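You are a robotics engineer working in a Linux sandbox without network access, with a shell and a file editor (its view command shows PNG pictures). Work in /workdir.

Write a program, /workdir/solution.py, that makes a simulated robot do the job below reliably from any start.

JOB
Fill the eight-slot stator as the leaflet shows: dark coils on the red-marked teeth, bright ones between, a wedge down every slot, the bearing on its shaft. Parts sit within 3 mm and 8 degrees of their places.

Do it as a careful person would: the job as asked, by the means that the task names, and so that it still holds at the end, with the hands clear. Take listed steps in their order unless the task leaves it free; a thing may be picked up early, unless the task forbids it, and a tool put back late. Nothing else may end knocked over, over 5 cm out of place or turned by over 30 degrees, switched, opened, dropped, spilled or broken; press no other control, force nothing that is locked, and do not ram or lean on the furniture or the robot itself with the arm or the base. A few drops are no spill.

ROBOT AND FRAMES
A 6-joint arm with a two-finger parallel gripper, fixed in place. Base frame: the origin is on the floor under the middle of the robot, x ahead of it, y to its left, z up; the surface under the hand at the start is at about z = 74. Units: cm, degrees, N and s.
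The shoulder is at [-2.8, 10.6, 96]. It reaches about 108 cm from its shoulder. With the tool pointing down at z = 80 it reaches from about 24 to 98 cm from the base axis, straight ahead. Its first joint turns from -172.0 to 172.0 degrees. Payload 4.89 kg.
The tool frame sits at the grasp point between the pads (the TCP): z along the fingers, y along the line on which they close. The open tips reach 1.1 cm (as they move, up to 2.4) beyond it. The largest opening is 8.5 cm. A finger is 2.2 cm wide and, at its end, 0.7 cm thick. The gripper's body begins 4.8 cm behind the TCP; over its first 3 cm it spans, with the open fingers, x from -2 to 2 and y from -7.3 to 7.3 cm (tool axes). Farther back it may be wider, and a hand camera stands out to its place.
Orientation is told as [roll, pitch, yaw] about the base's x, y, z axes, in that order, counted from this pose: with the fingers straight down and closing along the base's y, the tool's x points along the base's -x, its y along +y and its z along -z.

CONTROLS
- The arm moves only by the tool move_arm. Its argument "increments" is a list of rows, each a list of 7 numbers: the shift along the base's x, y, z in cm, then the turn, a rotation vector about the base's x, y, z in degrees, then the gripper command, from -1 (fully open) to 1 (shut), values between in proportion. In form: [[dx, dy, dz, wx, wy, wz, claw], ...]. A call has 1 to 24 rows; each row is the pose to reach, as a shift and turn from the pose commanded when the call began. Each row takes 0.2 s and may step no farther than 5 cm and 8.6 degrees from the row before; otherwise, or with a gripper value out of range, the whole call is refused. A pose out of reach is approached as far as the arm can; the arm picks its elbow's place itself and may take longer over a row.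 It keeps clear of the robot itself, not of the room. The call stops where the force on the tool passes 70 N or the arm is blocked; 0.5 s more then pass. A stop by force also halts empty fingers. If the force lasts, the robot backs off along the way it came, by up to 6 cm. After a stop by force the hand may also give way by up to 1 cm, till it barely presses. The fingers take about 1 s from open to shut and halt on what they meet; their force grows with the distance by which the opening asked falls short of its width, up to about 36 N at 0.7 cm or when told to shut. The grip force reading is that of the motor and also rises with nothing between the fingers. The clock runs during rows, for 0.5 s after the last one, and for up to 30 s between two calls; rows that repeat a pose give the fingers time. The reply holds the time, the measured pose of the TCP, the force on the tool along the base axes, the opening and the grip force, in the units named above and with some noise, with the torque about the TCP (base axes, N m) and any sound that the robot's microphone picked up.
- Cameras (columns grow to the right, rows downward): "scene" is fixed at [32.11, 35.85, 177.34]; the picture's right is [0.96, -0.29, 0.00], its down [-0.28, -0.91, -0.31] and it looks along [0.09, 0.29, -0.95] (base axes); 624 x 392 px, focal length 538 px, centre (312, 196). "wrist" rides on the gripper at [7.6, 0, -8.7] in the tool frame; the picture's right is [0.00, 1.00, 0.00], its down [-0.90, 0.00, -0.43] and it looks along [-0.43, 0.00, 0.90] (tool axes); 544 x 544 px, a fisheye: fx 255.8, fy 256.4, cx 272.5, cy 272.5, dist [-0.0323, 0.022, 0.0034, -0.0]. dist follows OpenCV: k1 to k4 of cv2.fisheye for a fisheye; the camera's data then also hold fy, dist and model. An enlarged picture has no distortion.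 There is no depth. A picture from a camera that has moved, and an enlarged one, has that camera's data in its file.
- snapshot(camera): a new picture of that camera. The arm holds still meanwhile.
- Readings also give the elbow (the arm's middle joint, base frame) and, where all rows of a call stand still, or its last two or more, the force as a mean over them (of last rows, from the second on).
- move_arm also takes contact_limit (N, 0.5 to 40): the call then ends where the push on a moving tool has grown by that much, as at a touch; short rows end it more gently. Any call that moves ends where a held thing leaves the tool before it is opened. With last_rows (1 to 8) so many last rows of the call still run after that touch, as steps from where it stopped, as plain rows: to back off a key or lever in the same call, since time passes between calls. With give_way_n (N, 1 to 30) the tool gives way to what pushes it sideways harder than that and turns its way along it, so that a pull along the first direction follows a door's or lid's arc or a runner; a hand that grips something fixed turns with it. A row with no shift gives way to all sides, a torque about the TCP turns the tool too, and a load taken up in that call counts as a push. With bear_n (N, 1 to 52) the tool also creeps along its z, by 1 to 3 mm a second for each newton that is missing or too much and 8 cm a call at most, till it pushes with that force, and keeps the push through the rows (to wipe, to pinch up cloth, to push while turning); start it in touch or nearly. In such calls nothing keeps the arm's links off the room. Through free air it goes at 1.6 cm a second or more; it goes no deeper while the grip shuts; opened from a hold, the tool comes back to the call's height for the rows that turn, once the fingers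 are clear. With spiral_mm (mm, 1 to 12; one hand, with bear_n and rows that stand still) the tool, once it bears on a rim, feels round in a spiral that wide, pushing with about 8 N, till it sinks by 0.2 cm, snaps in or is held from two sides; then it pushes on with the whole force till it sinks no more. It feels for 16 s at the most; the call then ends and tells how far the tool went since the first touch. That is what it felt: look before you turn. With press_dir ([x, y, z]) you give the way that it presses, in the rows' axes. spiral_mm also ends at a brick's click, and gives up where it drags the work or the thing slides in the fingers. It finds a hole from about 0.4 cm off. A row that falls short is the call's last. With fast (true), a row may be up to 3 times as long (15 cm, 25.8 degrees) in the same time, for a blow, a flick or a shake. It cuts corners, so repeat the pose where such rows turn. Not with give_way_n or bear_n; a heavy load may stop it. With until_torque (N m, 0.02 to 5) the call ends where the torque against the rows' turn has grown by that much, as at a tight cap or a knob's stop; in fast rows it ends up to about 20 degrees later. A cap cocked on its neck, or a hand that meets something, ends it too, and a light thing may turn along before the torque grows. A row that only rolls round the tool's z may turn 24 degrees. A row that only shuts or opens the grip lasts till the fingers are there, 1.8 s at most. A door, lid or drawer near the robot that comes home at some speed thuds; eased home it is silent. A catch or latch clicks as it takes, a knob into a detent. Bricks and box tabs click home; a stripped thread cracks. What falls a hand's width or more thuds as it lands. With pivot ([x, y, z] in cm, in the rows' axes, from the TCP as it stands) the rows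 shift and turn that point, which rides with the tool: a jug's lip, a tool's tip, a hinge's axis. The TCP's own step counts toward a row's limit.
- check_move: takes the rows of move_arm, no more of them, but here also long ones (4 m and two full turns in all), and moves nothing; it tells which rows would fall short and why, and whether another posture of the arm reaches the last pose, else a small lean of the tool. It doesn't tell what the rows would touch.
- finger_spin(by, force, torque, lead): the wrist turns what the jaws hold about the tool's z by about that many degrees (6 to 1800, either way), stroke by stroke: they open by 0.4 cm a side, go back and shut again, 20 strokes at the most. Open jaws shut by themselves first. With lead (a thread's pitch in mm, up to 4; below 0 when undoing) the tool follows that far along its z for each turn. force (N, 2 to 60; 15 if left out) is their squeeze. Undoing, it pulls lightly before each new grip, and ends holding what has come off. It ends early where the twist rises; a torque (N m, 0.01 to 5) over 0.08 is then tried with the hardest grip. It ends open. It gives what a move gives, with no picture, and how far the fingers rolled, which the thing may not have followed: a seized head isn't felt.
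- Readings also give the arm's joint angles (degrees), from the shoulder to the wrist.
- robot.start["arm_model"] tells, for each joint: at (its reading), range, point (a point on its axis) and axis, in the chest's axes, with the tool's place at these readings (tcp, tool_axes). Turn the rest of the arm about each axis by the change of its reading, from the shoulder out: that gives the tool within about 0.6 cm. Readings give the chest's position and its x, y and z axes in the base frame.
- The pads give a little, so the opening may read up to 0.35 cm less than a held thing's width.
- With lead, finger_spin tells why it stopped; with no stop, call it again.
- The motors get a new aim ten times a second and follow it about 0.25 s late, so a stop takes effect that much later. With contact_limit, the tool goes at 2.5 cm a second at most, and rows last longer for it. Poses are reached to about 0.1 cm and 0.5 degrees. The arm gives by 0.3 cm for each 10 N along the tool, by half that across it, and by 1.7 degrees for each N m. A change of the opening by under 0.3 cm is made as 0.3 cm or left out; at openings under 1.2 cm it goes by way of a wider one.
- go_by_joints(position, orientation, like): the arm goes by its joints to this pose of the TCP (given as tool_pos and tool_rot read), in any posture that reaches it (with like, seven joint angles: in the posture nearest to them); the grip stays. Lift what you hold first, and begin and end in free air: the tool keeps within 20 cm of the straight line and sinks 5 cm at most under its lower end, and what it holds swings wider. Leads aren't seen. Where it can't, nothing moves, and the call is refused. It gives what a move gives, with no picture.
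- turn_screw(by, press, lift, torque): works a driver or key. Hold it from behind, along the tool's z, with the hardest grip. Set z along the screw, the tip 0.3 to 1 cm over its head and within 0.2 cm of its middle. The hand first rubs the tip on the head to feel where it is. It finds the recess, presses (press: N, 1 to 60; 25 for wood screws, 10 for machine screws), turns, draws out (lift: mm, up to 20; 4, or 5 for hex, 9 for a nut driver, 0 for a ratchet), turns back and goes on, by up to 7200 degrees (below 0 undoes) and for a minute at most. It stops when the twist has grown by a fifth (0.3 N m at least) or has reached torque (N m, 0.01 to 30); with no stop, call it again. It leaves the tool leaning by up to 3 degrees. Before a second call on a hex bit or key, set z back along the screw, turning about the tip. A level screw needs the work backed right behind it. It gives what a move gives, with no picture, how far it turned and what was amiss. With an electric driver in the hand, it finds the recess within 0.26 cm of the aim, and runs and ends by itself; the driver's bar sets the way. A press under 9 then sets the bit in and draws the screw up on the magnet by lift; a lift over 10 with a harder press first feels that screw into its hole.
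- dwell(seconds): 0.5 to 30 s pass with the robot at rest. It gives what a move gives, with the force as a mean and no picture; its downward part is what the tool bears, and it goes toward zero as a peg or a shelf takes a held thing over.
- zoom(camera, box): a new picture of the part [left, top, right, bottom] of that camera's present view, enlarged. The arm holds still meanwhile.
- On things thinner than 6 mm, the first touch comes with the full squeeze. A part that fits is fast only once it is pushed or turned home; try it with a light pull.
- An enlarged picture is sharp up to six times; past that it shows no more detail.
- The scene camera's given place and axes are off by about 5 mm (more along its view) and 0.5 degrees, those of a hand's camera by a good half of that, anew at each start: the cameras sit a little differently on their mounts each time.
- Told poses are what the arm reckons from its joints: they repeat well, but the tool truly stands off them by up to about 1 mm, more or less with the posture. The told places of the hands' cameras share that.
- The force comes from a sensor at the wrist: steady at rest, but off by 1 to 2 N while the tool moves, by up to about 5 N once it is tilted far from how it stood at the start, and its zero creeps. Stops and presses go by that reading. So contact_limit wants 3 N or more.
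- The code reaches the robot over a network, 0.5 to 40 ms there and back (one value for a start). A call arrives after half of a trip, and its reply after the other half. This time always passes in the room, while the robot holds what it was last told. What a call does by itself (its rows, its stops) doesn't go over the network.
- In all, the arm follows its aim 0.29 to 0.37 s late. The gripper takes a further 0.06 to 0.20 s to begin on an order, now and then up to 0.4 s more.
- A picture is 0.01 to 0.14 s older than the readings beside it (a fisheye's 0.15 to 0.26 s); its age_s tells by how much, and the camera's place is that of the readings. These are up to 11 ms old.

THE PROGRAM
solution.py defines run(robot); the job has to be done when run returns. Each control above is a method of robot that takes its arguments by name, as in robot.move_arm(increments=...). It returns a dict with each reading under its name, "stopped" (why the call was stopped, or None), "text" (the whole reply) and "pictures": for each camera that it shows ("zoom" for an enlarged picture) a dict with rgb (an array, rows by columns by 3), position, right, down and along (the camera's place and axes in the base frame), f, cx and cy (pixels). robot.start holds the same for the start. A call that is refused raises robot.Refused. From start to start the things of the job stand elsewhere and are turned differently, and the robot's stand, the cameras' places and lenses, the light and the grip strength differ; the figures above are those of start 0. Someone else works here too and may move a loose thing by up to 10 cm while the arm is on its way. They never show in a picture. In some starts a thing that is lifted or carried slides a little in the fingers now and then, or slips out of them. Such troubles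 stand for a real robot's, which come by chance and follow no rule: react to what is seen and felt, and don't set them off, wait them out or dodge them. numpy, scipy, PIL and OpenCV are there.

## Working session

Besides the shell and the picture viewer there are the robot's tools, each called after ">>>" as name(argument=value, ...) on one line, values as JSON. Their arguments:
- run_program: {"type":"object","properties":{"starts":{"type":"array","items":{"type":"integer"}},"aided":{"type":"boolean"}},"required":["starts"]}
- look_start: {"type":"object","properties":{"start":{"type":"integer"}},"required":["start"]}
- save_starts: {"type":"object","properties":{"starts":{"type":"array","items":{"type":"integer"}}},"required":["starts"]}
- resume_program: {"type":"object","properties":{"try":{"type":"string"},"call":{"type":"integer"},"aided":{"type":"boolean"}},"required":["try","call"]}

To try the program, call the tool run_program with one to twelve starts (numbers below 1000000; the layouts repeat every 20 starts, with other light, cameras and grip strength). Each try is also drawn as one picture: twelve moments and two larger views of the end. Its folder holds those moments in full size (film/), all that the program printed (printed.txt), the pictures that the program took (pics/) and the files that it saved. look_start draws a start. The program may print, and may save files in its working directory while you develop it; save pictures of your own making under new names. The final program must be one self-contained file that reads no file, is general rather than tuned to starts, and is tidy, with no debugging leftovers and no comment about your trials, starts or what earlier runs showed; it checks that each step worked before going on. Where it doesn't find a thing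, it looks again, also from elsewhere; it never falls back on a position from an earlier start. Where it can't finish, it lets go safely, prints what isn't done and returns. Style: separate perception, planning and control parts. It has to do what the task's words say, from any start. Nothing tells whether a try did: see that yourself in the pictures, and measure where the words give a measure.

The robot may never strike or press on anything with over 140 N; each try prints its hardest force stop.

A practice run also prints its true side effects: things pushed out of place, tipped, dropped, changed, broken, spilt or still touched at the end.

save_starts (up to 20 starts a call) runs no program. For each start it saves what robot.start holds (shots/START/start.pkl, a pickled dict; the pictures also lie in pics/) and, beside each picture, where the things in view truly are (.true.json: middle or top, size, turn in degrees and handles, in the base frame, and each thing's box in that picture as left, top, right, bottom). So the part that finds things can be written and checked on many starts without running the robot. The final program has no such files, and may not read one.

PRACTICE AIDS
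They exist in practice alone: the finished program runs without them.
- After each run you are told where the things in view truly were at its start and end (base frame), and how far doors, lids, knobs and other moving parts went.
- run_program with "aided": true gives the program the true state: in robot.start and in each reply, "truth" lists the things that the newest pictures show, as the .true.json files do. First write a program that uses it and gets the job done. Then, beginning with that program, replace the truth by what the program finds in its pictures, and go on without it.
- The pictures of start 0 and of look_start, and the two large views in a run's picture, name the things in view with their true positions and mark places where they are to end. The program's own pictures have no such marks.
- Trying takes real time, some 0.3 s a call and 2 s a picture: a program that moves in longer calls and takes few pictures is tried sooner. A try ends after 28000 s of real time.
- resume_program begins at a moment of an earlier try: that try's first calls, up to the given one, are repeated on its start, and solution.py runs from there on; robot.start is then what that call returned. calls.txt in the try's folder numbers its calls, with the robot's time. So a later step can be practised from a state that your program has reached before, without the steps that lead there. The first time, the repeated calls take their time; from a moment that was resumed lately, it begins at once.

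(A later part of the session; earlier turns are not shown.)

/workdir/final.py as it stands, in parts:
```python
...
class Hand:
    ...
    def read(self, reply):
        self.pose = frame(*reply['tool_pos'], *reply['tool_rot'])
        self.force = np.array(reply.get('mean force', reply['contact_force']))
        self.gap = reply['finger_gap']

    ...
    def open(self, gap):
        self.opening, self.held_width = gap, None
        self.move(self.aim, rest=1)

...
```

```bash
cd /workdir && sed -n 1180,1680p final.py
```

```text
    return apply(pose, kind.half * list(itertools.product((-1, 1), repeat=3)))


def load_of(plan):
    """The corners of the held part in the hand's frame."""
    return corners_of(plan.seat.kind, plan.hold)


def entry_depth(plan):
    """How far short of home the fingers can lead a part, and within what it has surely entered."""
    seat = plan.seat
    if seat.kind is BEARING:
        return -0.5, 3.0
    tips = apply(hand_at_seat(plan), tip_corners(plan.grip.width)) - place(seat.pose)
    if seat.kind is WEDGE:
        return max(1.5 - tips[:, 2].min(), 0.6), 1.55
    return np.clip(0.35 - (tips @ seat.way).min(), 1.3, 1.6), 1.8


def seat_admits(plan):
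    """Whether the fingers, gripping so, find room at the seat."""
    seat, grip, hand = plan.seat, plan.grip, hand_at_seat(plan)
    lean = tilt(hand)
    if seat.name is None:
        return lean < 70 and abs(hand[2, 1]) < 0.2
    return grip.axis == 1 and lean < 17 and entry_depth(plan)[0] < 1.62


def entry_offsets(seat):
    """Where to try a part in turn, as outward, across and up, if it misses its opening."""
    if seat.kind is BEARING:
        return [0 * UP] * 2 + [0.15 * frame(yaw=yaw)[:3, 0] for yaw in range(0, 360, 60)]
    if seat.kind is WEDGE:
        return [(out, 0, 0) for out in (0, 0.08, -0.08, 0.16, -0.16)] + [(0, 0.3, 0), (0, -0.3, 0)]
    return [(0, 0, up) for up in (0, 0.12, -0.12, 0.25, -0.25)] + [(0, 0.12, 0), (0, -0.12, 0)]


class Planner:
    def __init__(self, arm, room, camera):
        self.arm, self.room, self.camera = arm, room, camera

    def reaches(self, pose):
        links = self.arm.links(pose)
        return links is not None and self.room.admits_links(links)

    def free(self, pose, gap, margin, **options):
        return (self.room.clearance(pose, gap, **options) > margin
                and not self.room.is_barred(pose) and self.reaches(pose))

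    def drawn_in(self, pose):
        """The pose, drawn towards the base or off the wall as far as it takes to reach it."""
        ways = unit((self.arm.base - place(pose)) * (1, 1, 0)), self.room.bench[:3, 1]
        nearer = (shifted(pose, way * pull) for pull in range(0, 24, 2) for way in ways)
        return next((near for near in nearer if self.reaches(near)), pose)

    def calibration_pose(self, attitude):
        """A hand pose that shows the stator from above, with the given roll, pitch and turn."""
        roll, pitch, turn = attitude
        stator = self.room.stator
        pose = frame(*place(stator), roll, pitch, self.arm.bearing_of(stator) + turn)
        return self.drawn_in(pose @ frame(*((-1.7, 0, 19.5) - self.camera)))

    def vantage(self, eye, yaw, gap):
        """A free pose that puts the hand camera at `eye` or over it, near the given yaw."""
        poses = [frame(*(eye + rise * UP), yaw=yaw + turn) @ frame(*-self.camera)
                 for turn in (0, 60, -60, 120, -120, 180) for rise in (0, 3, 6, 9)]
        fallback = shifted(poses[0], 18 * UP)
        return next((p for p in poses if self.free(p, gap, 2.0)), self.drawn_in(fallback))

    def crossing(self, start, goal, height, turn, skirt):
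        """Poses across at a height; with `skirt` they go round the stator rather than over it."""
        unturned = frame(yaw=-turn) @ goal
        first, last = (place(pose) - self.room.middle for pose in (start, goal))
        radii = np.linalg.norm(first[:2]), np.linalg.norm(last[:2])
        sweep = wrap(heading(last) - heading(first))
        poses = []
        for share in np.linspace(0, 1, 9):
            pose = frame(yaw=share * turn) @ blend(start, unturned, share)
            offset = (1 - share) * first + share * last
            if skirt and min(radii) > 3 and 0 < share < 1:
                radius = max(11.5, np.linalg.norm(offset[:2]))
                offset = radius * frame(yaw=heading(first) + share * sweep)[:3, 0]
            pose[:3, 3] = *(self.room.middle + offset)[:2], height
            poses.append(self.drawn_in(pose))
        return poses

    def route(self, start, goal, gap, load=(), rise=0.0):
        """The lowest free way to a pose for the hand and what it holds, or one `rise` higher."""
        def clear(poses, margin):
            return all(self.room.clearance(pose, gap, load) > margin
                       for a, b in zip(poses, poses[1:]) for pose in between(a, b, 2.0, 15.0))

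        turn = self.arm.turn_between(start, goal)
        short = separation(start, goal)[0] < 15 and abs(turn) < 45 and not rise
        if short and clear([start, goal], 1.5):
            return [goal]
        lowest = max(start[2, 3], goal[2, 3], self.room.table + 12) + rise
        for height in np.arange(lowest, max(lowest + 1, self.room.table + 30), 3):
            poses = self.crossing(start, goal, height, turn, len(load) > 0)
            if clear(poses, 0.6 if len(load) else 1.5):
                break
        return poses + [goal]

    def options(self, grip, hold, seats):
        """The ways to bring a part, held so, to one of the seats, each with its cost."""
        wrist = self.arm.guess(grip.pose)[-1]
        facing = abs(wrap(heading(grip.pose[:, 0]) - self.arm.bearing_of(grip.pose)))
        for rank, seat in enumerate(seats):
            for plan in filter(seat_admits, (Plan(grip, hold, seat, a) for a in seat.kind.alike)):
                hand = hand_at_seat(plan)
                leans = np.array([tilt(grip.pose), tilt(hand)])
                yield (leans @ (10 + 0.2 * leans) + facing + 60 * rank
                       + 0.5 * abs(self.arm.guess(hand)[-1] - wrist) + 400 * (grip.axis != 1)
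                       + 500 * (hand[:3, 2] @ seat.outward < -0.05)), plan

    def to_seats(self, grips, seats, suits=bool):
        """The plainest way to take a part by one of the grips to a seat that suits, or None."""
        def once(test, thing):
            if id(thing) not in verdicts:
                verdicts[id(thing)] = test(thing)
            return verdicts[id(thing)]

        verdicts = {}
        options = [option for grip in grips for option in self.options(grip, grip.hold, seats)]
        for _, plan in sorted(options, key=lambda option: option[0]):
            if once(self.can_take, plan.grip) and self.can_bring(plan) and once(suits, plan.seat):
                return plan
        return None

    def to_table(self, plan):
        """A way to put the held part down on the table, upright if that can be done."""
        kind = plan.seat.kind
        for stance in kind.rests:
            options = self.options(plan.grip, plan.hold, self.table_seats(kind, stance))
            for _, found in sorted(options, key=lambda option: option[0]):
                if self.can_bring(found):
                    return found
        return None

    def can_take(self, grip):
        ready, above = approach_to(grip.pose, grip.hop)
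        poses = grip.pose, above, blend(above, ready, 0.5), ready
        return (all(self.free(pose, grip.gap, 0.3) for pose in poses)
                and all(self.room.clearance(shifted(ready, rise * UP), grip.gap) > 0.3
                        for rise in (2, 4, 6, 9)))

    def can_bring(self, plan):
        hand = hand_at_seat(plan)
        on_stator = plan.seat.name is not None
        return all(self.free(pose, plan.grip.width + SPARE, 1.0 if on_stator else 0.3,
                             at_work=on_stator) for pose in (hand, shifted(hand, plan.seat.wait)))

    def pushing_pose(self, seat, near):
        """The upright hand's pose, turned like `near`, when it has pushed a part home."""
        if seat.kind is BEARING:
            to_tips, width = -0.4 * UP, 2 * BEARING_HALF[1]
        elif seat.kind is WEDGE:
            to_tips, width = WEDGE_HALF[2] * UP, 0.0
        else:
            to_tips = (COIL_HALF[0] + PAD_HALF_WIDTH) * seat.way + (TOOTH_HEIGHT / 2 + 0.3) * UP
            width = 0.0
        tcp = place(seat.pose) + to_tips + tip_length(width) * UP
        poses = [frame(*tcp, yaw=heading(seat.pose[:, 0]) + yaw) for yaw in (0, 180)]
        return min(poses, key=lambda pose: (not self.reaches(pose), separation(near, pose)[1]))

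    def drawing_pose(self, seat, near):
        """The upright hand's pose with the shut tips on top of a coil, inside the wedges."""
        tcp = place(seat.pose) - 0.1 * seat.way + (COIL_HALF[2] + tip_length(0.0)) * UP
        return frame(*tcp, yaw=heading(self.pushing_pose(seat, near)[:, 0]))

    def table_seats(self, kind, stance=None):
        """Places on the free table on the robot's side of the stator; upright if no stance."""
        def room_at(spot):
            return min([11.0] + [level_distance(place(p.pose), spot) for p in self.room.parts])

        stance = stance or kind.rests[0]
        attitude = attitude_of(stance)
        toward = heading(self.arm.base - self.room.middle)
        spot = max((apply(frame(*self.room.middle, yaw=toward + turn), (radius, 0, 0))
                    for radius in (17, 25) for turn in (0, 15, -15, 30, -30)), key=room_at)
        middle = spot + half_height(kind, attitude) * UP
        return [table_seat(kind, frame(*middle, yaw=toward + yaw) @ attitude)
                for yaw in range(0, stance.period, 30)]

    def by_table(self, kind, grips, seats, stances):
        """A plan that lays a part on the table in the first stance from which it can go on."""
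        def leads_on(spot, handier):
            again = list(grips_on(Part(kind, spot.pose, 1.0)))
            return self.to_seats(again, seats) or self.by_table(kind, again, seats, handier)

        for rank, stance in enumerate(stances):
            plan = self.to_seats(grips, self.table_seats(kind, stance),
                                 functools.partial(leads_on, handier=stances[:rank]))
            if plan:
                return plan
        return None

    def next_move(self, part, seats):
        """A plan that brings a part to a seat or, failing that, to the free table; or None."""
        kind, grips = part.kind, list(grips_on(part))
        # A wedge only slides into its grooves if it stood square when it was gripped.
        askew = kind is WEDGE and (abs(part.pose[2, 0]) > 0.1 or self.room.is_on_stator(part))
        plan = (not askew and self.to_seats(grips, seats)
                or self.by_table(kind, grips, seats, kind.rests))
        if plan is None:
            plan = self.by_table(kind, self.free_grips(part, 12), seats, kind.rests)
        return plan

    def free_grips(self, part, most):
        grips = all_grips_on(part, self.room.hop_for(part))
        return list(itertools.islice(filter(self.can_take, grips), most))

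    def drag(self, part):
        """A pose for the shut tips on top of a part and a shift into the open, or None."""
        def openness(way):
            end = (place(part.pose) + DRAG * way) * (1, 1, 0)
            return min(8.0, self.room.distance(end + np.outer(self.room.table + np.arange(12), UP)))

        corners = corners_of(part.kind, part.pose)
        top = corners[corners[:, 2] > corners[:, 2].max() - 0.7]
        middle = place(part.pose) + 0.3 * UP
        snug = min(self.room.distance([middle]), 1.5) - 0.1
        ways = [frame(yaw=yaw)[:3, 0] for yaw in range(0, 360, 20)]
        for way in sorted(ways, key=openness, reverse=True)[:9]:
            if self.room.distance(middle + np.outer(np.arange(0, DRAG, 0.5), way)) < snug:
                continue
            for lean, share, turn in itertools.product(LEANS, (0, 0.7), range(0, 360, 45)):
                point = top.mean(0) + share * ((top - top.mean(0)) @ way).max() * way
                pose = hand_around(point, apply(frame(yaw=turn), way), lean, 0.05, 0.0)
                if (pose[:3, 2] @ way > -0.1
                        and self.can_take(Grip(pose, 1, 0.0, 0.0, None, SHORT_HOP))
                        and all(self.free(shifted(pose, far * way), 0.0, 0.3)
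                                for far in np.linspace(0, DRAG, 5))):
                    return pose, DRAG * way
        return None

    def hindrance(self, part):
        """The part that takes away most of the grips on this one, or None."""
        others = self.room.parts
        near = sorted((p for p in others if apart(p, [part]) and not apart(p, [part], 12.0)),
                      key=lambda other: level_distance(place(other.pose), place(part.pose)))
        self.room.parts = []
        grips = self.free_grips(part, 40)
        worst, fewest = None, len(grips)
        for other in near:
            self.room.parts = [other]
            left = sum(self.can_take(grip) for grip in grips)
            if left < fewest:
                worst, fewest = other, left
        self.room.parts = others
        return worst


# ======================================================================================
# Control
# ======================================================================================

class Slipped(Exception):
    """The part has left the fingers."""


class Hand:
    """Moves the gripper to absolute poses and keeps its latest readings."""

    FAST, SLOW = 4.5, 0.7       # cm a row
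    TURN = 8.0                  # degrees a row
    ROWS = 21
    SIDE_STIFFNESS = 70.0       # N a cm

    def __init__(self, robot):
        self.robot = robot
        self.read(robot.start)
        self.aim = self.pose
        self.opening = self.gap
        self.held_width = None

    def read(self, reply):
        self.pose = frame(*reply['tool_pos'], *reply['tool_rot'])
        self.force = np.array(reply.get('mean force', reply['contact_force']))
        self.gap = reply['finger_gap']

    def row(self, pose):
        shift, turn = place(pose) - place(self.aim), untwist(pose @ inverse(self.aim))[3:]
        claw = np.clip(1 - 2 * self.opening / MAX_GAP, -1, 1)
        return [float(value) for value in (*shift, *turn, claw)]

    def move(self, *poses, step=FAST, rest=0, **limits):
        """Goes through the poses; False if something stopped it."""
        path = [self.aim]
        for pose in poses:
            path += between(path[-1], pose, step, self.TURN)
        for first in range(1, len(path), self.ROWS):
            batch = path[first:first + self.ROWS]
            if first + self.ROWS >= len(path):
                batch += batch[-1:] * rest
            reply = self.robot.move_arm(increments=[self.row(pose) for pose in batch], **limits)
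            self.read(reply)
            stopped = reply['stopped'] or ('short' if 'out of reach' in reply['text'] else '')
            self.aim = self.aim_after(stopped, batch[-1])
            if self.held_width and ('left the tool' in stopped or not self.spans(self.held_width)):
                self.held_width = None
                raise Slipped
            if stopped:
                return False
        return True

    def reach(self, *poses, step=FAST):
        """Comes to rest in free air; later moves make up for what it then stands off the aim."""
        arrived = self.move(*poses, step=step, rest=2)
        self.aim = self.pose
        return arrived

    def aim_after(self, stopped, end):
        """The pose that the robot takes as commanded after a call."""
        if not stopped:
            return end
        if "row's line" not in stopped:
            return self.pose
        line = place(end) - place(self.aim)
        return blend(self.aim, end, (place(self.pose) - place(self.aim)) @ line / (line @ line))

    def shift(self, by, **options):
        return self.move(shifted(self.aim, by), **options)

    def feel(self, pose, step):
        """Goes slowly towards a pose until it touches something; how many cm were left."""
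        self.move(pose, step=step, contact_limit=4.0)
        return separation(self.aim, pose)[0]

    def press(self, pose, limit, step=0.22):
        """Steps towards a pose, yielding sideways; True if it met a push of `limit` newtons."""
        way = unit(place(pose) - place(self.aim))
        unloaded, aside = self.force, np.zeros(3)
        for stop in between(self.aim, pose, step, self.TURN):
            self.move(shifted(stop, aside))
            push = self.force - unloaded
            against = -push @ way
            side = push + against * way
            if against > limit or np.linalg.norm(side) > 12.0:
                return True
            if np.linalg.norm(side) > 2.0:
                aside += unit(side) * min(0.1, np.linalg.norm(side) / self.SIDE_STIFFNESS)
        return False

    def spans(self, width):
        return max(0.12, width - 0.55) < self.gap < width + 0.35

    def open(self, gap):
        self.opening, self.held_width = gap, None
        self.move(self.aim, rest=1)

    def grip(self, width):
        """Shuts the fingers; True if they hold something of that width."""
        self.opening = 0.0
        self.move(self.aim, rest=2)
        self.held_width = width if self.spans(width) else None
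        return self.held_width is not None


# ======================================================================================
# The job
# ======================================================================================

class GiveUp(Exception):
    """The job cannot be finished."""


class Blocked(GiveUp):
    """The arm does not get to a pose."""


class Job:
    """Fills the seats in the leaflet's order and checks each one."""

    CALIBRATION = [(0, 0, 0), (0, 0, 100), (22, 0, 0), (0, -25, 0), (-22, 0, 0), (0, 0, -100)]
    HOME_TOLERANCE = 0.2

    def __init__(self, robot):
        self.hand = Hand(robot)
        self.eyes = Eyes(robot, self.hand)
        self.arm = Arm(robot.start)
        self.room = self.planner = None
        self.seats = {}
        self.refuted = []

    def do(self):
        self.find_stator()
        self.survey()
        for kinds in COILS, (*COILS, WEDGE), KINDS:
            self.complete(kinds)

    def complete(self, kinds):
        """Fills the seats of these kinds, until a look at them all finds none open."""
        for _ in range(4):
            for kind in kinds:
                self.fill(kind)
            self.review(kinds)
            if not any(self.open_seats(kind) for kind in kinds):
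                return
        raise GiveUp('the parts do not stay in their places')

    def open_seats(self, kind):
        filled = [seat.name for seat in self.room.seated] if self.room else []
        return [seat for seat in self.seats.values()
                if seat.kind is kind and seat.name not in filled]

    def known(self, kind):
        return [part for part in self.room.parts if part.kind is kind]

    def travel(self, goal, load=()):
        """Goes to a pose; if something is in the way, backs off and tries once higher up."""
        hand = self.hand
        for rise in (0, 8):
            start, gap = hand.aim, max(hand.gap, hand.opening)
            arrived = hand.reach(*self.planner.route(start, goal, gap, load, rise))
            distance, angle = separation(hand.pose, goal)
            if arrived and distance < 0.6 and angle < 2.0:
                return
            hand.move(shifted(between(hand.pose, start, 3.0, 10.0)[0], 2 * UP), step=1.0)
        self.room.barred.append((goal, 6.0))
        raise Blocked('the arm cannot get to where it has to be')

    def look_from(self, eyes, point, radius, yaw=None, load=()):
        """Close views of a point with the hand camera at each of the places `eyes`."""
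        yaw = heading(self.room.bench[:, 0]) if yaw is None else yaw
        views = []
        for eye in eyes:
            self.travel(self.planner.vantage(eye, yaw, self.hand.opening), load)
            views.append(self.eyes.close(point, radius))
        return views

    # ---------------------------------------------------------------- the stator

    def set_scene(self, stator):
        outward = self.arm.bearing_of(stator)
        bench = frame(*(place(stator) - STATOR_HEIGHT * UP),
                      yaw=outward + (heading(stator[:, 0]) - outward + 45) % 90 - 45)
        self.room = Room(stator, bench)
        self.planner = Planner(self.arm, self.room, place(self.eyes.mount))

    def set_stator(self, stator):
        def roominess(seat):
            """Seats to the near left and right have most room, so they are kept for last."""
            return -abs(abs(wrap(heading(seat.outward) - heading(self.room.bench[:, 0]))) - 115)

        self.room.set_stator(stator)
        seats = {seat.name: seat for seat in seats_of(stator)}
        order = self.seats or sorted(seats, key=lambda name: roominess(seats[name]))
        self.seats = {name: seats[name] for name in order}
        self.room.seated = [seats[seat.name] for seat in self.room.seated]

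    def stator_sightings(self):
        """Rough poses of the stator, from the first pictures and then from other places."""
        yield spot_stator(self.eyes.first)
        for swing in (45, 70, 25):
            goal = frame(*self.arm.base[:2], TABLE_Z + 42, yaw=swing) @ frame(45)
            self.hand.reach(frame(*place(self.hand.aim)[:2], goal[2, 3],
                                  yaw=heading(self.hand.aim[:, 0])), goal)
            yield spot_stator([self.eyes.wide(), self.eyes.scene()])

    def find_stator(self):
        """Measures the stator and, on it, the hand camera's true place."""
        for rough in filter(None, self.stator_sightings()):
            near, views, fits = rough.pose, [], []
            for attitude in self.CALIBRATION:
                self.set_scene(near)
                self.travel(self.planner.calibration_pose(attitude))
                view = self.eyes.close(place(near), 7.5 if fits else 9.5)
                found = fit_stator(view, place(near))
                if found:
                    views.append(view)
                    fits.append(found)
                    near = fits[0].pose
                elif not fits:
                    break
            if len(fits) >= 5:
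                stator, offset, error = calibrate(views, fits)
                if error < 2.2:
                    self.eyes.offset = offset
                    self.eyes.align()
                    self.set_scene(shifted(stator, -self.eyes.bias))
                    self.set_stator(self.room.stator)
                    return
        raise GiveUp('the stator was not found')

    def stator_stays(self):
        """Whether the stator is about where it was; follows it if enough of it shows."""
        stator = self.room.stator
        view = self.eyes.close(place(stator), 7.5)
        found = follow_stator(view, stator)
        if found.support > 0.35:
            self.set_stator(found.pose)
            return True
        return support(view, STATOR, stator, tolerance=0.1) > 0.1

    def track_stator(self, load=()):
        """Measures the stator again from above, in case it has been pushed."""
        stator = self.room.stator
        for radius, within in ((7.5, 1.5), (19, 12), (7.5, 1.5)):
            view, = self.look_from([place(stator) + 21 * UP], place(stator), radius, load=load)
            found = refit_stator(view, stator, within)
```

```bash
cd /workdir && sed -n 1680,2140p final.py
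```

```text
            found = refit_stator(view, stator, within)
            stator = stator if found is None else found
            if found is not None and within < 2:
                self.set_stator(stator)
                return view
        raise GiveUp('the stator is no longer seen')

    # ---------------------------------------------------------------- finding parts

    def overhead(self, centre, radius):
        """Two views from high over a place, the one from the robot's side first."""
        views = []
        for ahead in (-4, 10):
            pose = frame(*centre[:2], self.room.table + 30, yaw=heading(self.room.bench[:, 0]))
            pose = pose @ frame(ahead)
            while self.room.clearance(pose, MAX_GAP) < 2.5 and pose[2, 3] < self.room.table + 42:
                pose = shifted(pose, UP)
            self.travel(self.planner.drawn_in(pose))
            views.append(self.eyes.close(centre, radius))
        return views

    def survey(self):
        """Finds the leaflet, the trays and the parts that stand ready."""
        room = self.room
        self.hand.opening = MAX_GAP
        self.travel(self.planner.drawn_in(room.bench @ frame(6, 0, 36)))
        leaflet = find_leaflet(self.eyes.wide(), place(room.bench))
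        if leaflet:
            room.add_leaflet(*leaflet)
        parts = []
        for side in (-26, 0, 26):
            centre = apply(room.bench, (2, side, TRAY_FLOOR))
            views = self.overhead(centre, 17)
            for kind in filter(self.open_seats, KINDS):
                parts += find_parts(views, kind, kind.rests[:1], centre, 24, 10, 0.6)
        room.parts = [part for part in room.parts if part.pose[2, 2] < 0.95]
        parts = distinct(p for p in parts if self.is_new(p) and apart(p, self.refuted, 1.0))
        for kind in KINDS:
            room.parts += [part for part in parts if part.kind is kind][:self.lacking(kind)]
        room.add_tray(self.known(DARK_COIL) + self.known(BRIGHT_COIL))
        room.add_tray(self.known(WEDGE))

    def lacking(self, kind):
        return max(0, len(self.open_seats(kind)) - len(self.known(kind)))

    def is_new(self, part, views=()):
        room = self.room
        return (room.may_hold(part) and apart(part, room.parts, 1.5)
                and apart(part, room.seated, 1.2)
                and not any(room.hides(part, place(view.pose)) for view in views))

    def lookouts(self, near):
        """Places to search, each with its size and two views of it; `near` comes first."""
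        room = self.room
        if near is not None:
            centre = np.r_[near[:2], room.table + TRAY_FLOOR]
            yield centre, 13, self.overhead(centre, 13)
        for ahead, side in ((2, 0), (2, -26), (2, 26), (-18, -15), (-18, 15)):
            centre = apply(room.bench, (ahead, side, TRAY_FLOOR))
            yield centre, 17, self.overhead(centre, 17)
        for turn in (180, 90, -90, 0):
            outward = frame(*room.middle, yaw=heading(room.bench[:, 0]) + turn)
            centre = apply(outward, (5, 0, TRAY_FLOOR))
            eyes = [apply(outward, (16, side, 24)) for side in (-5, 5)]
            yield centre, 7, self.look_from(eyes, centre, 9)

    def hints(self, kind, near):
        """What looks like a part: the clear cases at each lookout, the doubtful ones last."""
        def fresh(part):
            return self.is_new(part, views) and apart(part, given, 1.0)

        given, doubtful = [], []
        for centre, radius, views in self.lookouts(near):
            levels = [(centre, 1.3 * radius)]
            if level_distance(centre, self.room.middle) < radius:
                levels += [(place(self.room.stator) + height * UP, half)
                           for height, half in ((0.6, 8), (SHAFT_TOP - 1.0, 2))]
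            found = [hint for foot, half in levels for hint in
                     find_parts(views, kind, kind.rests + kind.jams, foot, half, 10, 0.35)]
            found = distinct(filter(fresh, found))
            for hint in found[:8]:
                if not is_clear(hint):
                    hint = best_of([hint, measure_part(views, hint, fresh) or hint])
                if is_clear(hint):
                    given.append(hint)
                    yield hint
                else:
                    doubtful.append(hint)
        yield from distinct(h for h in doubtful if apart(h, given, 1.0))[:14]

    def search(self, kind, near=None):
        """Looks, however they lie, for the parts of a kind that are still lacking."""
        if not self.lacking(kind):
            return
        self.hand.opening = MAX_GAP
        faint = []
        for hint in self.hints(kind, near):
            part = self.is_new(hint) and self.examine(hint)
            if part:
                (self.room.parts if is_clear(part) else faint).append(part)
            if not self.lacking(kind):
                return
        self.room.parts += distinct(filter(self.is_new, faint))[:self.lacking(kind)]

    def examine(self, hint, yaw=None):
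        """The part's exact pose from two close views, or None if it is not there."""
        point = place(hint.pose)
        yaw = heading(self.room.bench[:, 0]) if yaw is None else yaw
        over = frame(*point, yaw=yaw)
        radius = level_distance(point, self.room.middle)
        if radius < 11 and not self.room.is_on_stator(hint):
            over = frame(*point, yaw=heading(self.room.middle - point))
            over = over @ frame(-1.5 * np.clip(7.0 - radius, 0, 3))
        aside = min((apply(over, (-6, side, 19)) for side in (-7, 7)),
                    key=lambda eye: level_distance(eye, self.arm.base))
        views = self.look_from([aside, apply(over, (-7.6, 0, 16.5))], point, 4.5, yaw)
        part = measure_part(views[::-1], hint, lambda found: self.is_new(found, views))
        # On the stator, some of a part is hidden among the coils.
        sure = part and part.support > part.kind.sure - 0.1 * self.room.is_on_stator(part)
        return part if sure else None

    # ---------------------------------------------------------------- one kind of part

    def fill(self, kind):
        def urgency(part):
            """Parts astray come first, unless they had to be put off; then the nearest."""
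            return (failures(part), not self.room.is_on_stator(part), part.pose[2, 2] ** 2 > 0.9,
                    level_distance(place(part.pose), self.arm.base))

        def failures(part):
            return sum(not apart(part, [other], 1.0) for other in put_off)

        put_off = []
        for _ in range(5 * len(self.open_seats(kind)) + 20):
            if not self.open_seats(kind):
                return
            if not self.known(kind):
                self.search(kind)
            if not self.known(kind):
                raise GiveUp(f'no further {kind.name} was found')
            part = min(self.known(kind), key=urgency)
            if failures(part) > 6:
                break
            self.room.forget(part)
            stuck = self.advance(part, self.open_seats(kind))
            if stuck:
                if failures(stuck):
                    self.make_room(stuck, failures(stuck))
                put_off.append(stuck)
        if self.open_seats(kind):
            raise GiveUp(f'a {kind.name} would not go to its place')

    def make_room(self, part, failures):
        """Stands aside a neighbour that keeps the fingers from a part, or drags the part clear."""
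        neighbour = failures % 2 and self.planner.hindrance(part)
        if neighbour:
            self.room.forget(neighbour)
            self.advance(neighbour, self.planner.table_seats(neighbour.kind))
            return
        self.room.forget(part)
        self.room.touched = []
        drag = self.planner.drag(part)
        if drag is None:
            self.room.parts.append(part)
            return
        self.drag(*drag)
        self.search(part.kind, place(part.pose) + drag[1])

    def advance(self, hint, seats):
        """Brings a part a step nearer to one of the seats; gives it back if it stays put."""
        kind = hint.kind
        plan = self.planner.to_seats(grips_on(hint), seats)
        self.hand.opening = plan.grip.gap if plan else 5.0
        part = self.examine(hint, heading(plan.grip.pose[:, 1]) - 90 if plan else None)
        if part is None:
            self.refuted.append(hint)
            self.survey()
            self.search(kind, place(hint.pose))
            return None
        plan = self.planner.next_move(part, seats)
        if plan is None and self.room.touched:
            self.room.touched = []
            plan = self.planner.next_move(part, seats)
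        try:
            if plan is None or not self.pick(part, plan):
                self.room.parts.append(part)
                return part
            self.room.touched = []
            self.deliver(plan, part)
        except Slipped:
            self.recover(kind, plan.seat.name)
        return None

    def deliver(self, plan, part):
        """Brings the held part to its seat or, failing that, puts it down."""
        try:
            if plan.seat.name is None:
                self.put_down(plan)
                return
            if self.install(plan):
                return
        except Blocked:
            if self.hand.held_width is None:
                raise
        back = plan._replace(seat=table_seat(part.kind, part.pose), alike=np.eye(4))
        self.put_down(self.planner.to_table(plan) or back)
        if part.kind is WEDGE:
            self.complete(COILS)

    def recover(self, kind, seat_name):
        """Finds a part again that has slipped out of the fingers."""
        where, seat = place(self.hand.pose), self.seats.get(seat_name)
        self.hand.shift(4 * UP, step=1.5)
        if seat and level_distance(where, place(seat.pose)) < 4.5:
            out = self.inspect(seat)
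            if out is not None and self.finish(seat, out):
                return
        self.search(kind, where)

    # ---------------------------------------------------------------- handling

    def pick(self, part, plan):
        hand, grasp, width = self.hand, plan.grip.pose, plan.grip.width
        ready, above = approach_to(grasp, plan.grip.hop)
        hand.opening = gap = plan.grip.gap
        try:
            self.travel(ready)
        except Blocked:
            return False
        left = hand.feel(above, 0.5)
        if left > 0.1:
            left += plan.grip.hop
        elif lies_flat(part):
            # The tips have to slide on what the wedge lies on, and they grow longer as they shut.
            left = hand.feel(shifted(grasp, -0.6 * UP), 0.08) - 0.6
            hand.shift(((tip_length(width) - tip_length(gap)) * grasp[2, 2] - 0.1) * UP)
        else:
            left = hand.feel(grasp, 0.25)
        if left > 0.35:
            self.room.add_touch(hand.pose, gap)
            self.room.barred.append((grasp, 0.7))
        elif not hand.grip(width):
            hand.open(gap)
        if hand.aim[2, 3] < above[2, 3]:
            hand.move(above, step=hand.SLOW)
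        hand.move(ready, step=2.0)
        return hand.held_width is not None

    def drag(self, pose, shift):
        """Sets the shut tips lightly on a part and draws it along."""
        hand = self.hand
        ready, above = approach_to(pose, SHORT_HOP)
        hand.opening = 0.0
        self.travel(ready)
        if hand.feel(above, 0.5) < 0.1:
            hand.feel(shifted(pose, -0.8 * UP), 0.1)
            hand.shift(-0.12 * UP)
            hand.shift(shift, step=0.5, contact_limit=12.0)
        hand.move(*approach_to(hand.aim, SHORT_HOP)[::-1], step=1.0)

    def carry(self, plan):
        """Brings the part up to its seat; gives the plan for how it is held, and if in doubt."""
        kind = plan.seat.kind
        self.travel(shifted(hand_at_seat(plan), plan.seat.wait), load_of(plan))
        view = self.eyes.close(place(self.hand.pose @ plan.hold), 3.7)
        hold, slid = measure_hold(view, kind, plan.hold)
        if kind is not WEDGE or plan.grip.axis == 1:
            plan = plan._replace(hold=hold)
        return plan, slid and kind is WEDGE

    def put_down(self, plan):
        hand, width, seat = self.hand, plan.grip.width, plan.seat
        pose = hand_at_seat(self.carry(plan)[0])
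        hand.move(shifted(pose, 2.0 * UP), step=1.0)
        hand.feel(shifted(pose, -0.6 * UP), 0.1)
        hand.move(hand.aim, rest=5)     # a wedge stays standing only if the arm has settled
        hand.open(width + SPARE)
        if seat.kind is WEDGE and plan.grip.axis == 1:
            # Shutting once more squares the wedge up, so that it stays standing.
            hand.grip(width)
            hand.open(width + SPARE)
        hand.move(*approach_to(hand.aim, LONG_HOP)[::-1], step=1.0)
        self.room.parts.append(Part(seat.kind, seat.pose, 1.0))

    def install(self, plan):
        """Leads the held part into its seat, feeling for the opening; False if it stays held."""
        hand = self.hand
        for attempt, offset in enumerate(entry_offsets(plan.seat)):
            plan, unsure = self.carry(plan)
            if attempt == 2 or not self.stator_stays():
                view = self.track_stator(load_of(plan))
                plan = plan._replace(seat=self.seats[plan.seat.name])
                if not self.planner.can_bring(plan) or self.is_obstructed(plan.seat, view):
                    return False
                plan, unsure = self.carry(plan)
                self.stator_stays()
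            if unsure and attempt:
                return False
            plan = plan._replace(seat=self.seats[plan.seat.name])
            seat, (depth, enough) = plan.seat, entry_depth(plan)
            home = shifted(hand_at_seat(plan), apply(frame(yaw=heading(seat.outward)), offset))
            hand.reach(shifted(home, (seat.mouth + 0.8) * seat.way), step=1.2)
            hand.move(shifted(home, (seat.mouth + 0.2) * seat.way))
            stuck = hand.press(shifted(home, depth * seat.way), 6.0)
            out = (place(hand.pose) - place(home)) @ seat.way
            if out < enough or not stuck:
                self.release(plan, out)
                return True
            hand.move(shifted(hand.aim, (seat.mouth + 0.8 - out) * seat.way), step=hand.SLOW)
        return False

    def is_obstructed(self, seat, view):
        """Whether a coil stands so far out that a wedge cannot pass it."""
        outs = (measure_seating([view], coil) for coil in self.room.seated if fences(seat, coil))
        return any(out is not None and out > 2 * self.HOME_TOLERANCE for out in outs)

    def release(self, plan, out):
        """Lets go of a part that has entered its seat, and sees it home."""
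        hand, seat = self.hand, plan.seat
        hand.open(plan.grip.width + SPARE)
        hand.shift(3.2 * UP, step=1.0)
        if not self.finish(seat, out):
            self.search(seat.kind, place(seat.pose))

    def finish(self, seat, out):
        """Pushes a part home until both touch and sight say that it is; False if it is gone."""
        for force in (5.0, 10.0, 18.0, 28.0):
            felt = out
            if seat.kind is not BEARING or out > self.HOME_TOLERANCE:
                felt = self.push_home(seat, out, force)
            seen = self.inspect(seat)
            if seen is None:
                return False
            out = seen if felt is None or seen > felt + 0.3 else felt
            if out <= self.HOME_TOLERANCE:
                self.room.seated.append(seat)
                return True
            if seat.kind not in COILS and force > 5 and out > 1.0:
                # It is cocked or beside its grooves, so it has to be taken out again.
                self.room.parts.append(Part(seat.kind, shifted(seat.pose, out * UP), 1.0))
                return True
        raise GiveUp(f'the {seat.kind.name} on {seat.name} does not go home')

    def push_home(self, seat, out, force):
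        """Pushes with the shut tips, or grips the bearing; tells how far out it felt a stop."""
        hand, width = self.hand, 2 * BEARING_HALF[1]
        home = self.planner.pushing_pose(seat, hand.aim)
        start = shifted(home, max(out, 0.0) * seat.way)
        if seat.kind is BEARING:
            hand.opening = width + SPARE
            self.hover(shifted(home, (seat.mouth + 1.5) * UP))
            hand.feel(start, 0.3)
            met = hand.grip(width) and hand.press(shifted(home, -1.2 * UP), force)
        else:
            hand.opening = 0.0
            start = shifted(start, 0.35 * seat.way)
            self.hover(shifted(start, 1.4 * UP))
            met = hand.feel(start, 0.35) < 0.2 and (
                out > 0.3 and hand.press(shifted(home, 0.3 * seat.way), force)
                or hand.press(shifted(home, -0.5 * seat.way), force, 0.12))
        felt = (place(hand.pose) - place(home)) @ seat.way
        if seat.kind is BEARING:
            hand.open(width + SPARE)
        back = shifted(hand.aim, 0.6 * met * seat.way)
        hand.move(back, shifted(back, 4 * UP), step=1.0)
        return felt if met else None

    def draw_in(self, seat, out):
        """Draws home, by its top, a coil that a wedge keeps the finger tips from pushing."""
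        for _ in range(3):
            if out is None or out <= self.HOME_TOLERANCE:
                return
            self.drag(self.planner.drawing_pose(seat, self.hand.aim), -(out + 0.15) * seat.way)
            out = self.inspect(seat)
        if out is not None and out > 2 * self.HOME_TOLERANCE:
            raise GiveUp(f'the {seat.kind.name} on {seat.name} does not go home')

    def hover(self, pose):
        """Goes to a pose just over the work: straight if it is near, else by way of higher up."""
        distance, angle = separation(self.hand.aim, pose)
        if distance > 6 or angle > 20:
            self.hand.shift(3 * UP)
            self.travel(shifted(pose, 3 * UP))
        self.hand.reach(pose, step=1.5)

    # ---------------------------------------------------------------- checking

    def inspect(self, seat):
        """How far the part on a seat stands out, or None if two pairs of views show none there."""
        self.hand.opening = 6.0
        yaw = heading(self.hand.aim[:, 1]) - 90
        outward = seat.outward if seat.outward.any() else -frame(yaw=yaw)[:3, 0]
        over = frame(*place(seat.pose), yaw=heading(outward))
        for side in (2, -4):
            eyes = apply(over, [(0, -side, 19), (7, side, 19)])
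            views = self.look_from(eyes, place(seat.pose) + 0.7 * seat.way, 4.5, yaw)
            out = measure_seating(views, seat)
            if out is not None:
                return out
        return None

    def review(self, kinds):
        """Checks that the parts still sit home; a seat that a push does not mend is open again."""
        def home(out):
            return out is not None and out <= self.HOME_TOLERANCE

        self.hand.opening = MAX_GAP
        views = [self.track_stator()]
        top = place(self.room.stator)
        if WEDGE in kinds:
            views += self.look_from([top + self.room.bench[:3, :3] @ (-5, 5, 21)], top, 7.5)
        for seat in [seat for seat in self.seats.values() if seat.kind in kinds]:
            if home(measure_seating(views[:1] if seat.kind in COILS else views, seat)):
                continue
            out = self.inspect(seat)
            if self.room.is_fenced(seat):
                self.draw_in(seat, out)
            elif not home(out):
                self.room.seated = [s for s in self.room.seated if s.name != seat.name]
                if out is not None:
                    self.finish(seat, out)

    def withdraw(self):
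        """Lets go of what is held, at a touch, and takes the hand away from the work."""
        hand = self.hand
        try:
            if hand.held_width:
                hand.feel(shifted(hand.aim, (self.room.table - hand.aim[2, 3]) * UP), 0.3)
                hand.open(hand.held_width + SPARE)
        except Slipped:
            pass
        hand.shift(5 * UP, step=1.5)
        if self.room:
            hand.opening = MAX_GAP
            self.travel(self.planner.drawn_in(self.room.bench @ frame(-12, 0, 34)))


def run(robot):
    job = Job(robot)
    try:
        job.do()
    except (GiveUp, Slipped, robot.Refused) as reason:
        print(f'Stopped: {str(reason) or "a part slipped"}')
    try:
        job.withdraw()
    except (GiveUp, robot.Refused) as reason:
        print(f'The hand could not withdraw: {reason}')
    missing = [f'{kind.name} on {seat.name}' for kind in KINDS for seat in job.open_seats(kind)]
    if missing or not job.seats:
        print('Not done:', ', '.join(missing) or 'the whole job')
    else:
        print('The stator is filled.')
```

```bash
cd /workdir && python - <<'E'
s=open('final.py').read()
while '\n\n\n\n' in s: s=s.replace('\n\n\n\n','\n\n\n')
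open('final.py','w').write(s)
E
python -c "import ast;ast.parse(open('final.py').read())" && cp final.py solution.py && cp final.py bak/final_v9.py && ls hook.py resume.json 2>&1
```

```text
ls: cannot access 'hook.py': No such file or directory
ls: cannot access 'resume.json': No such file or directory
```

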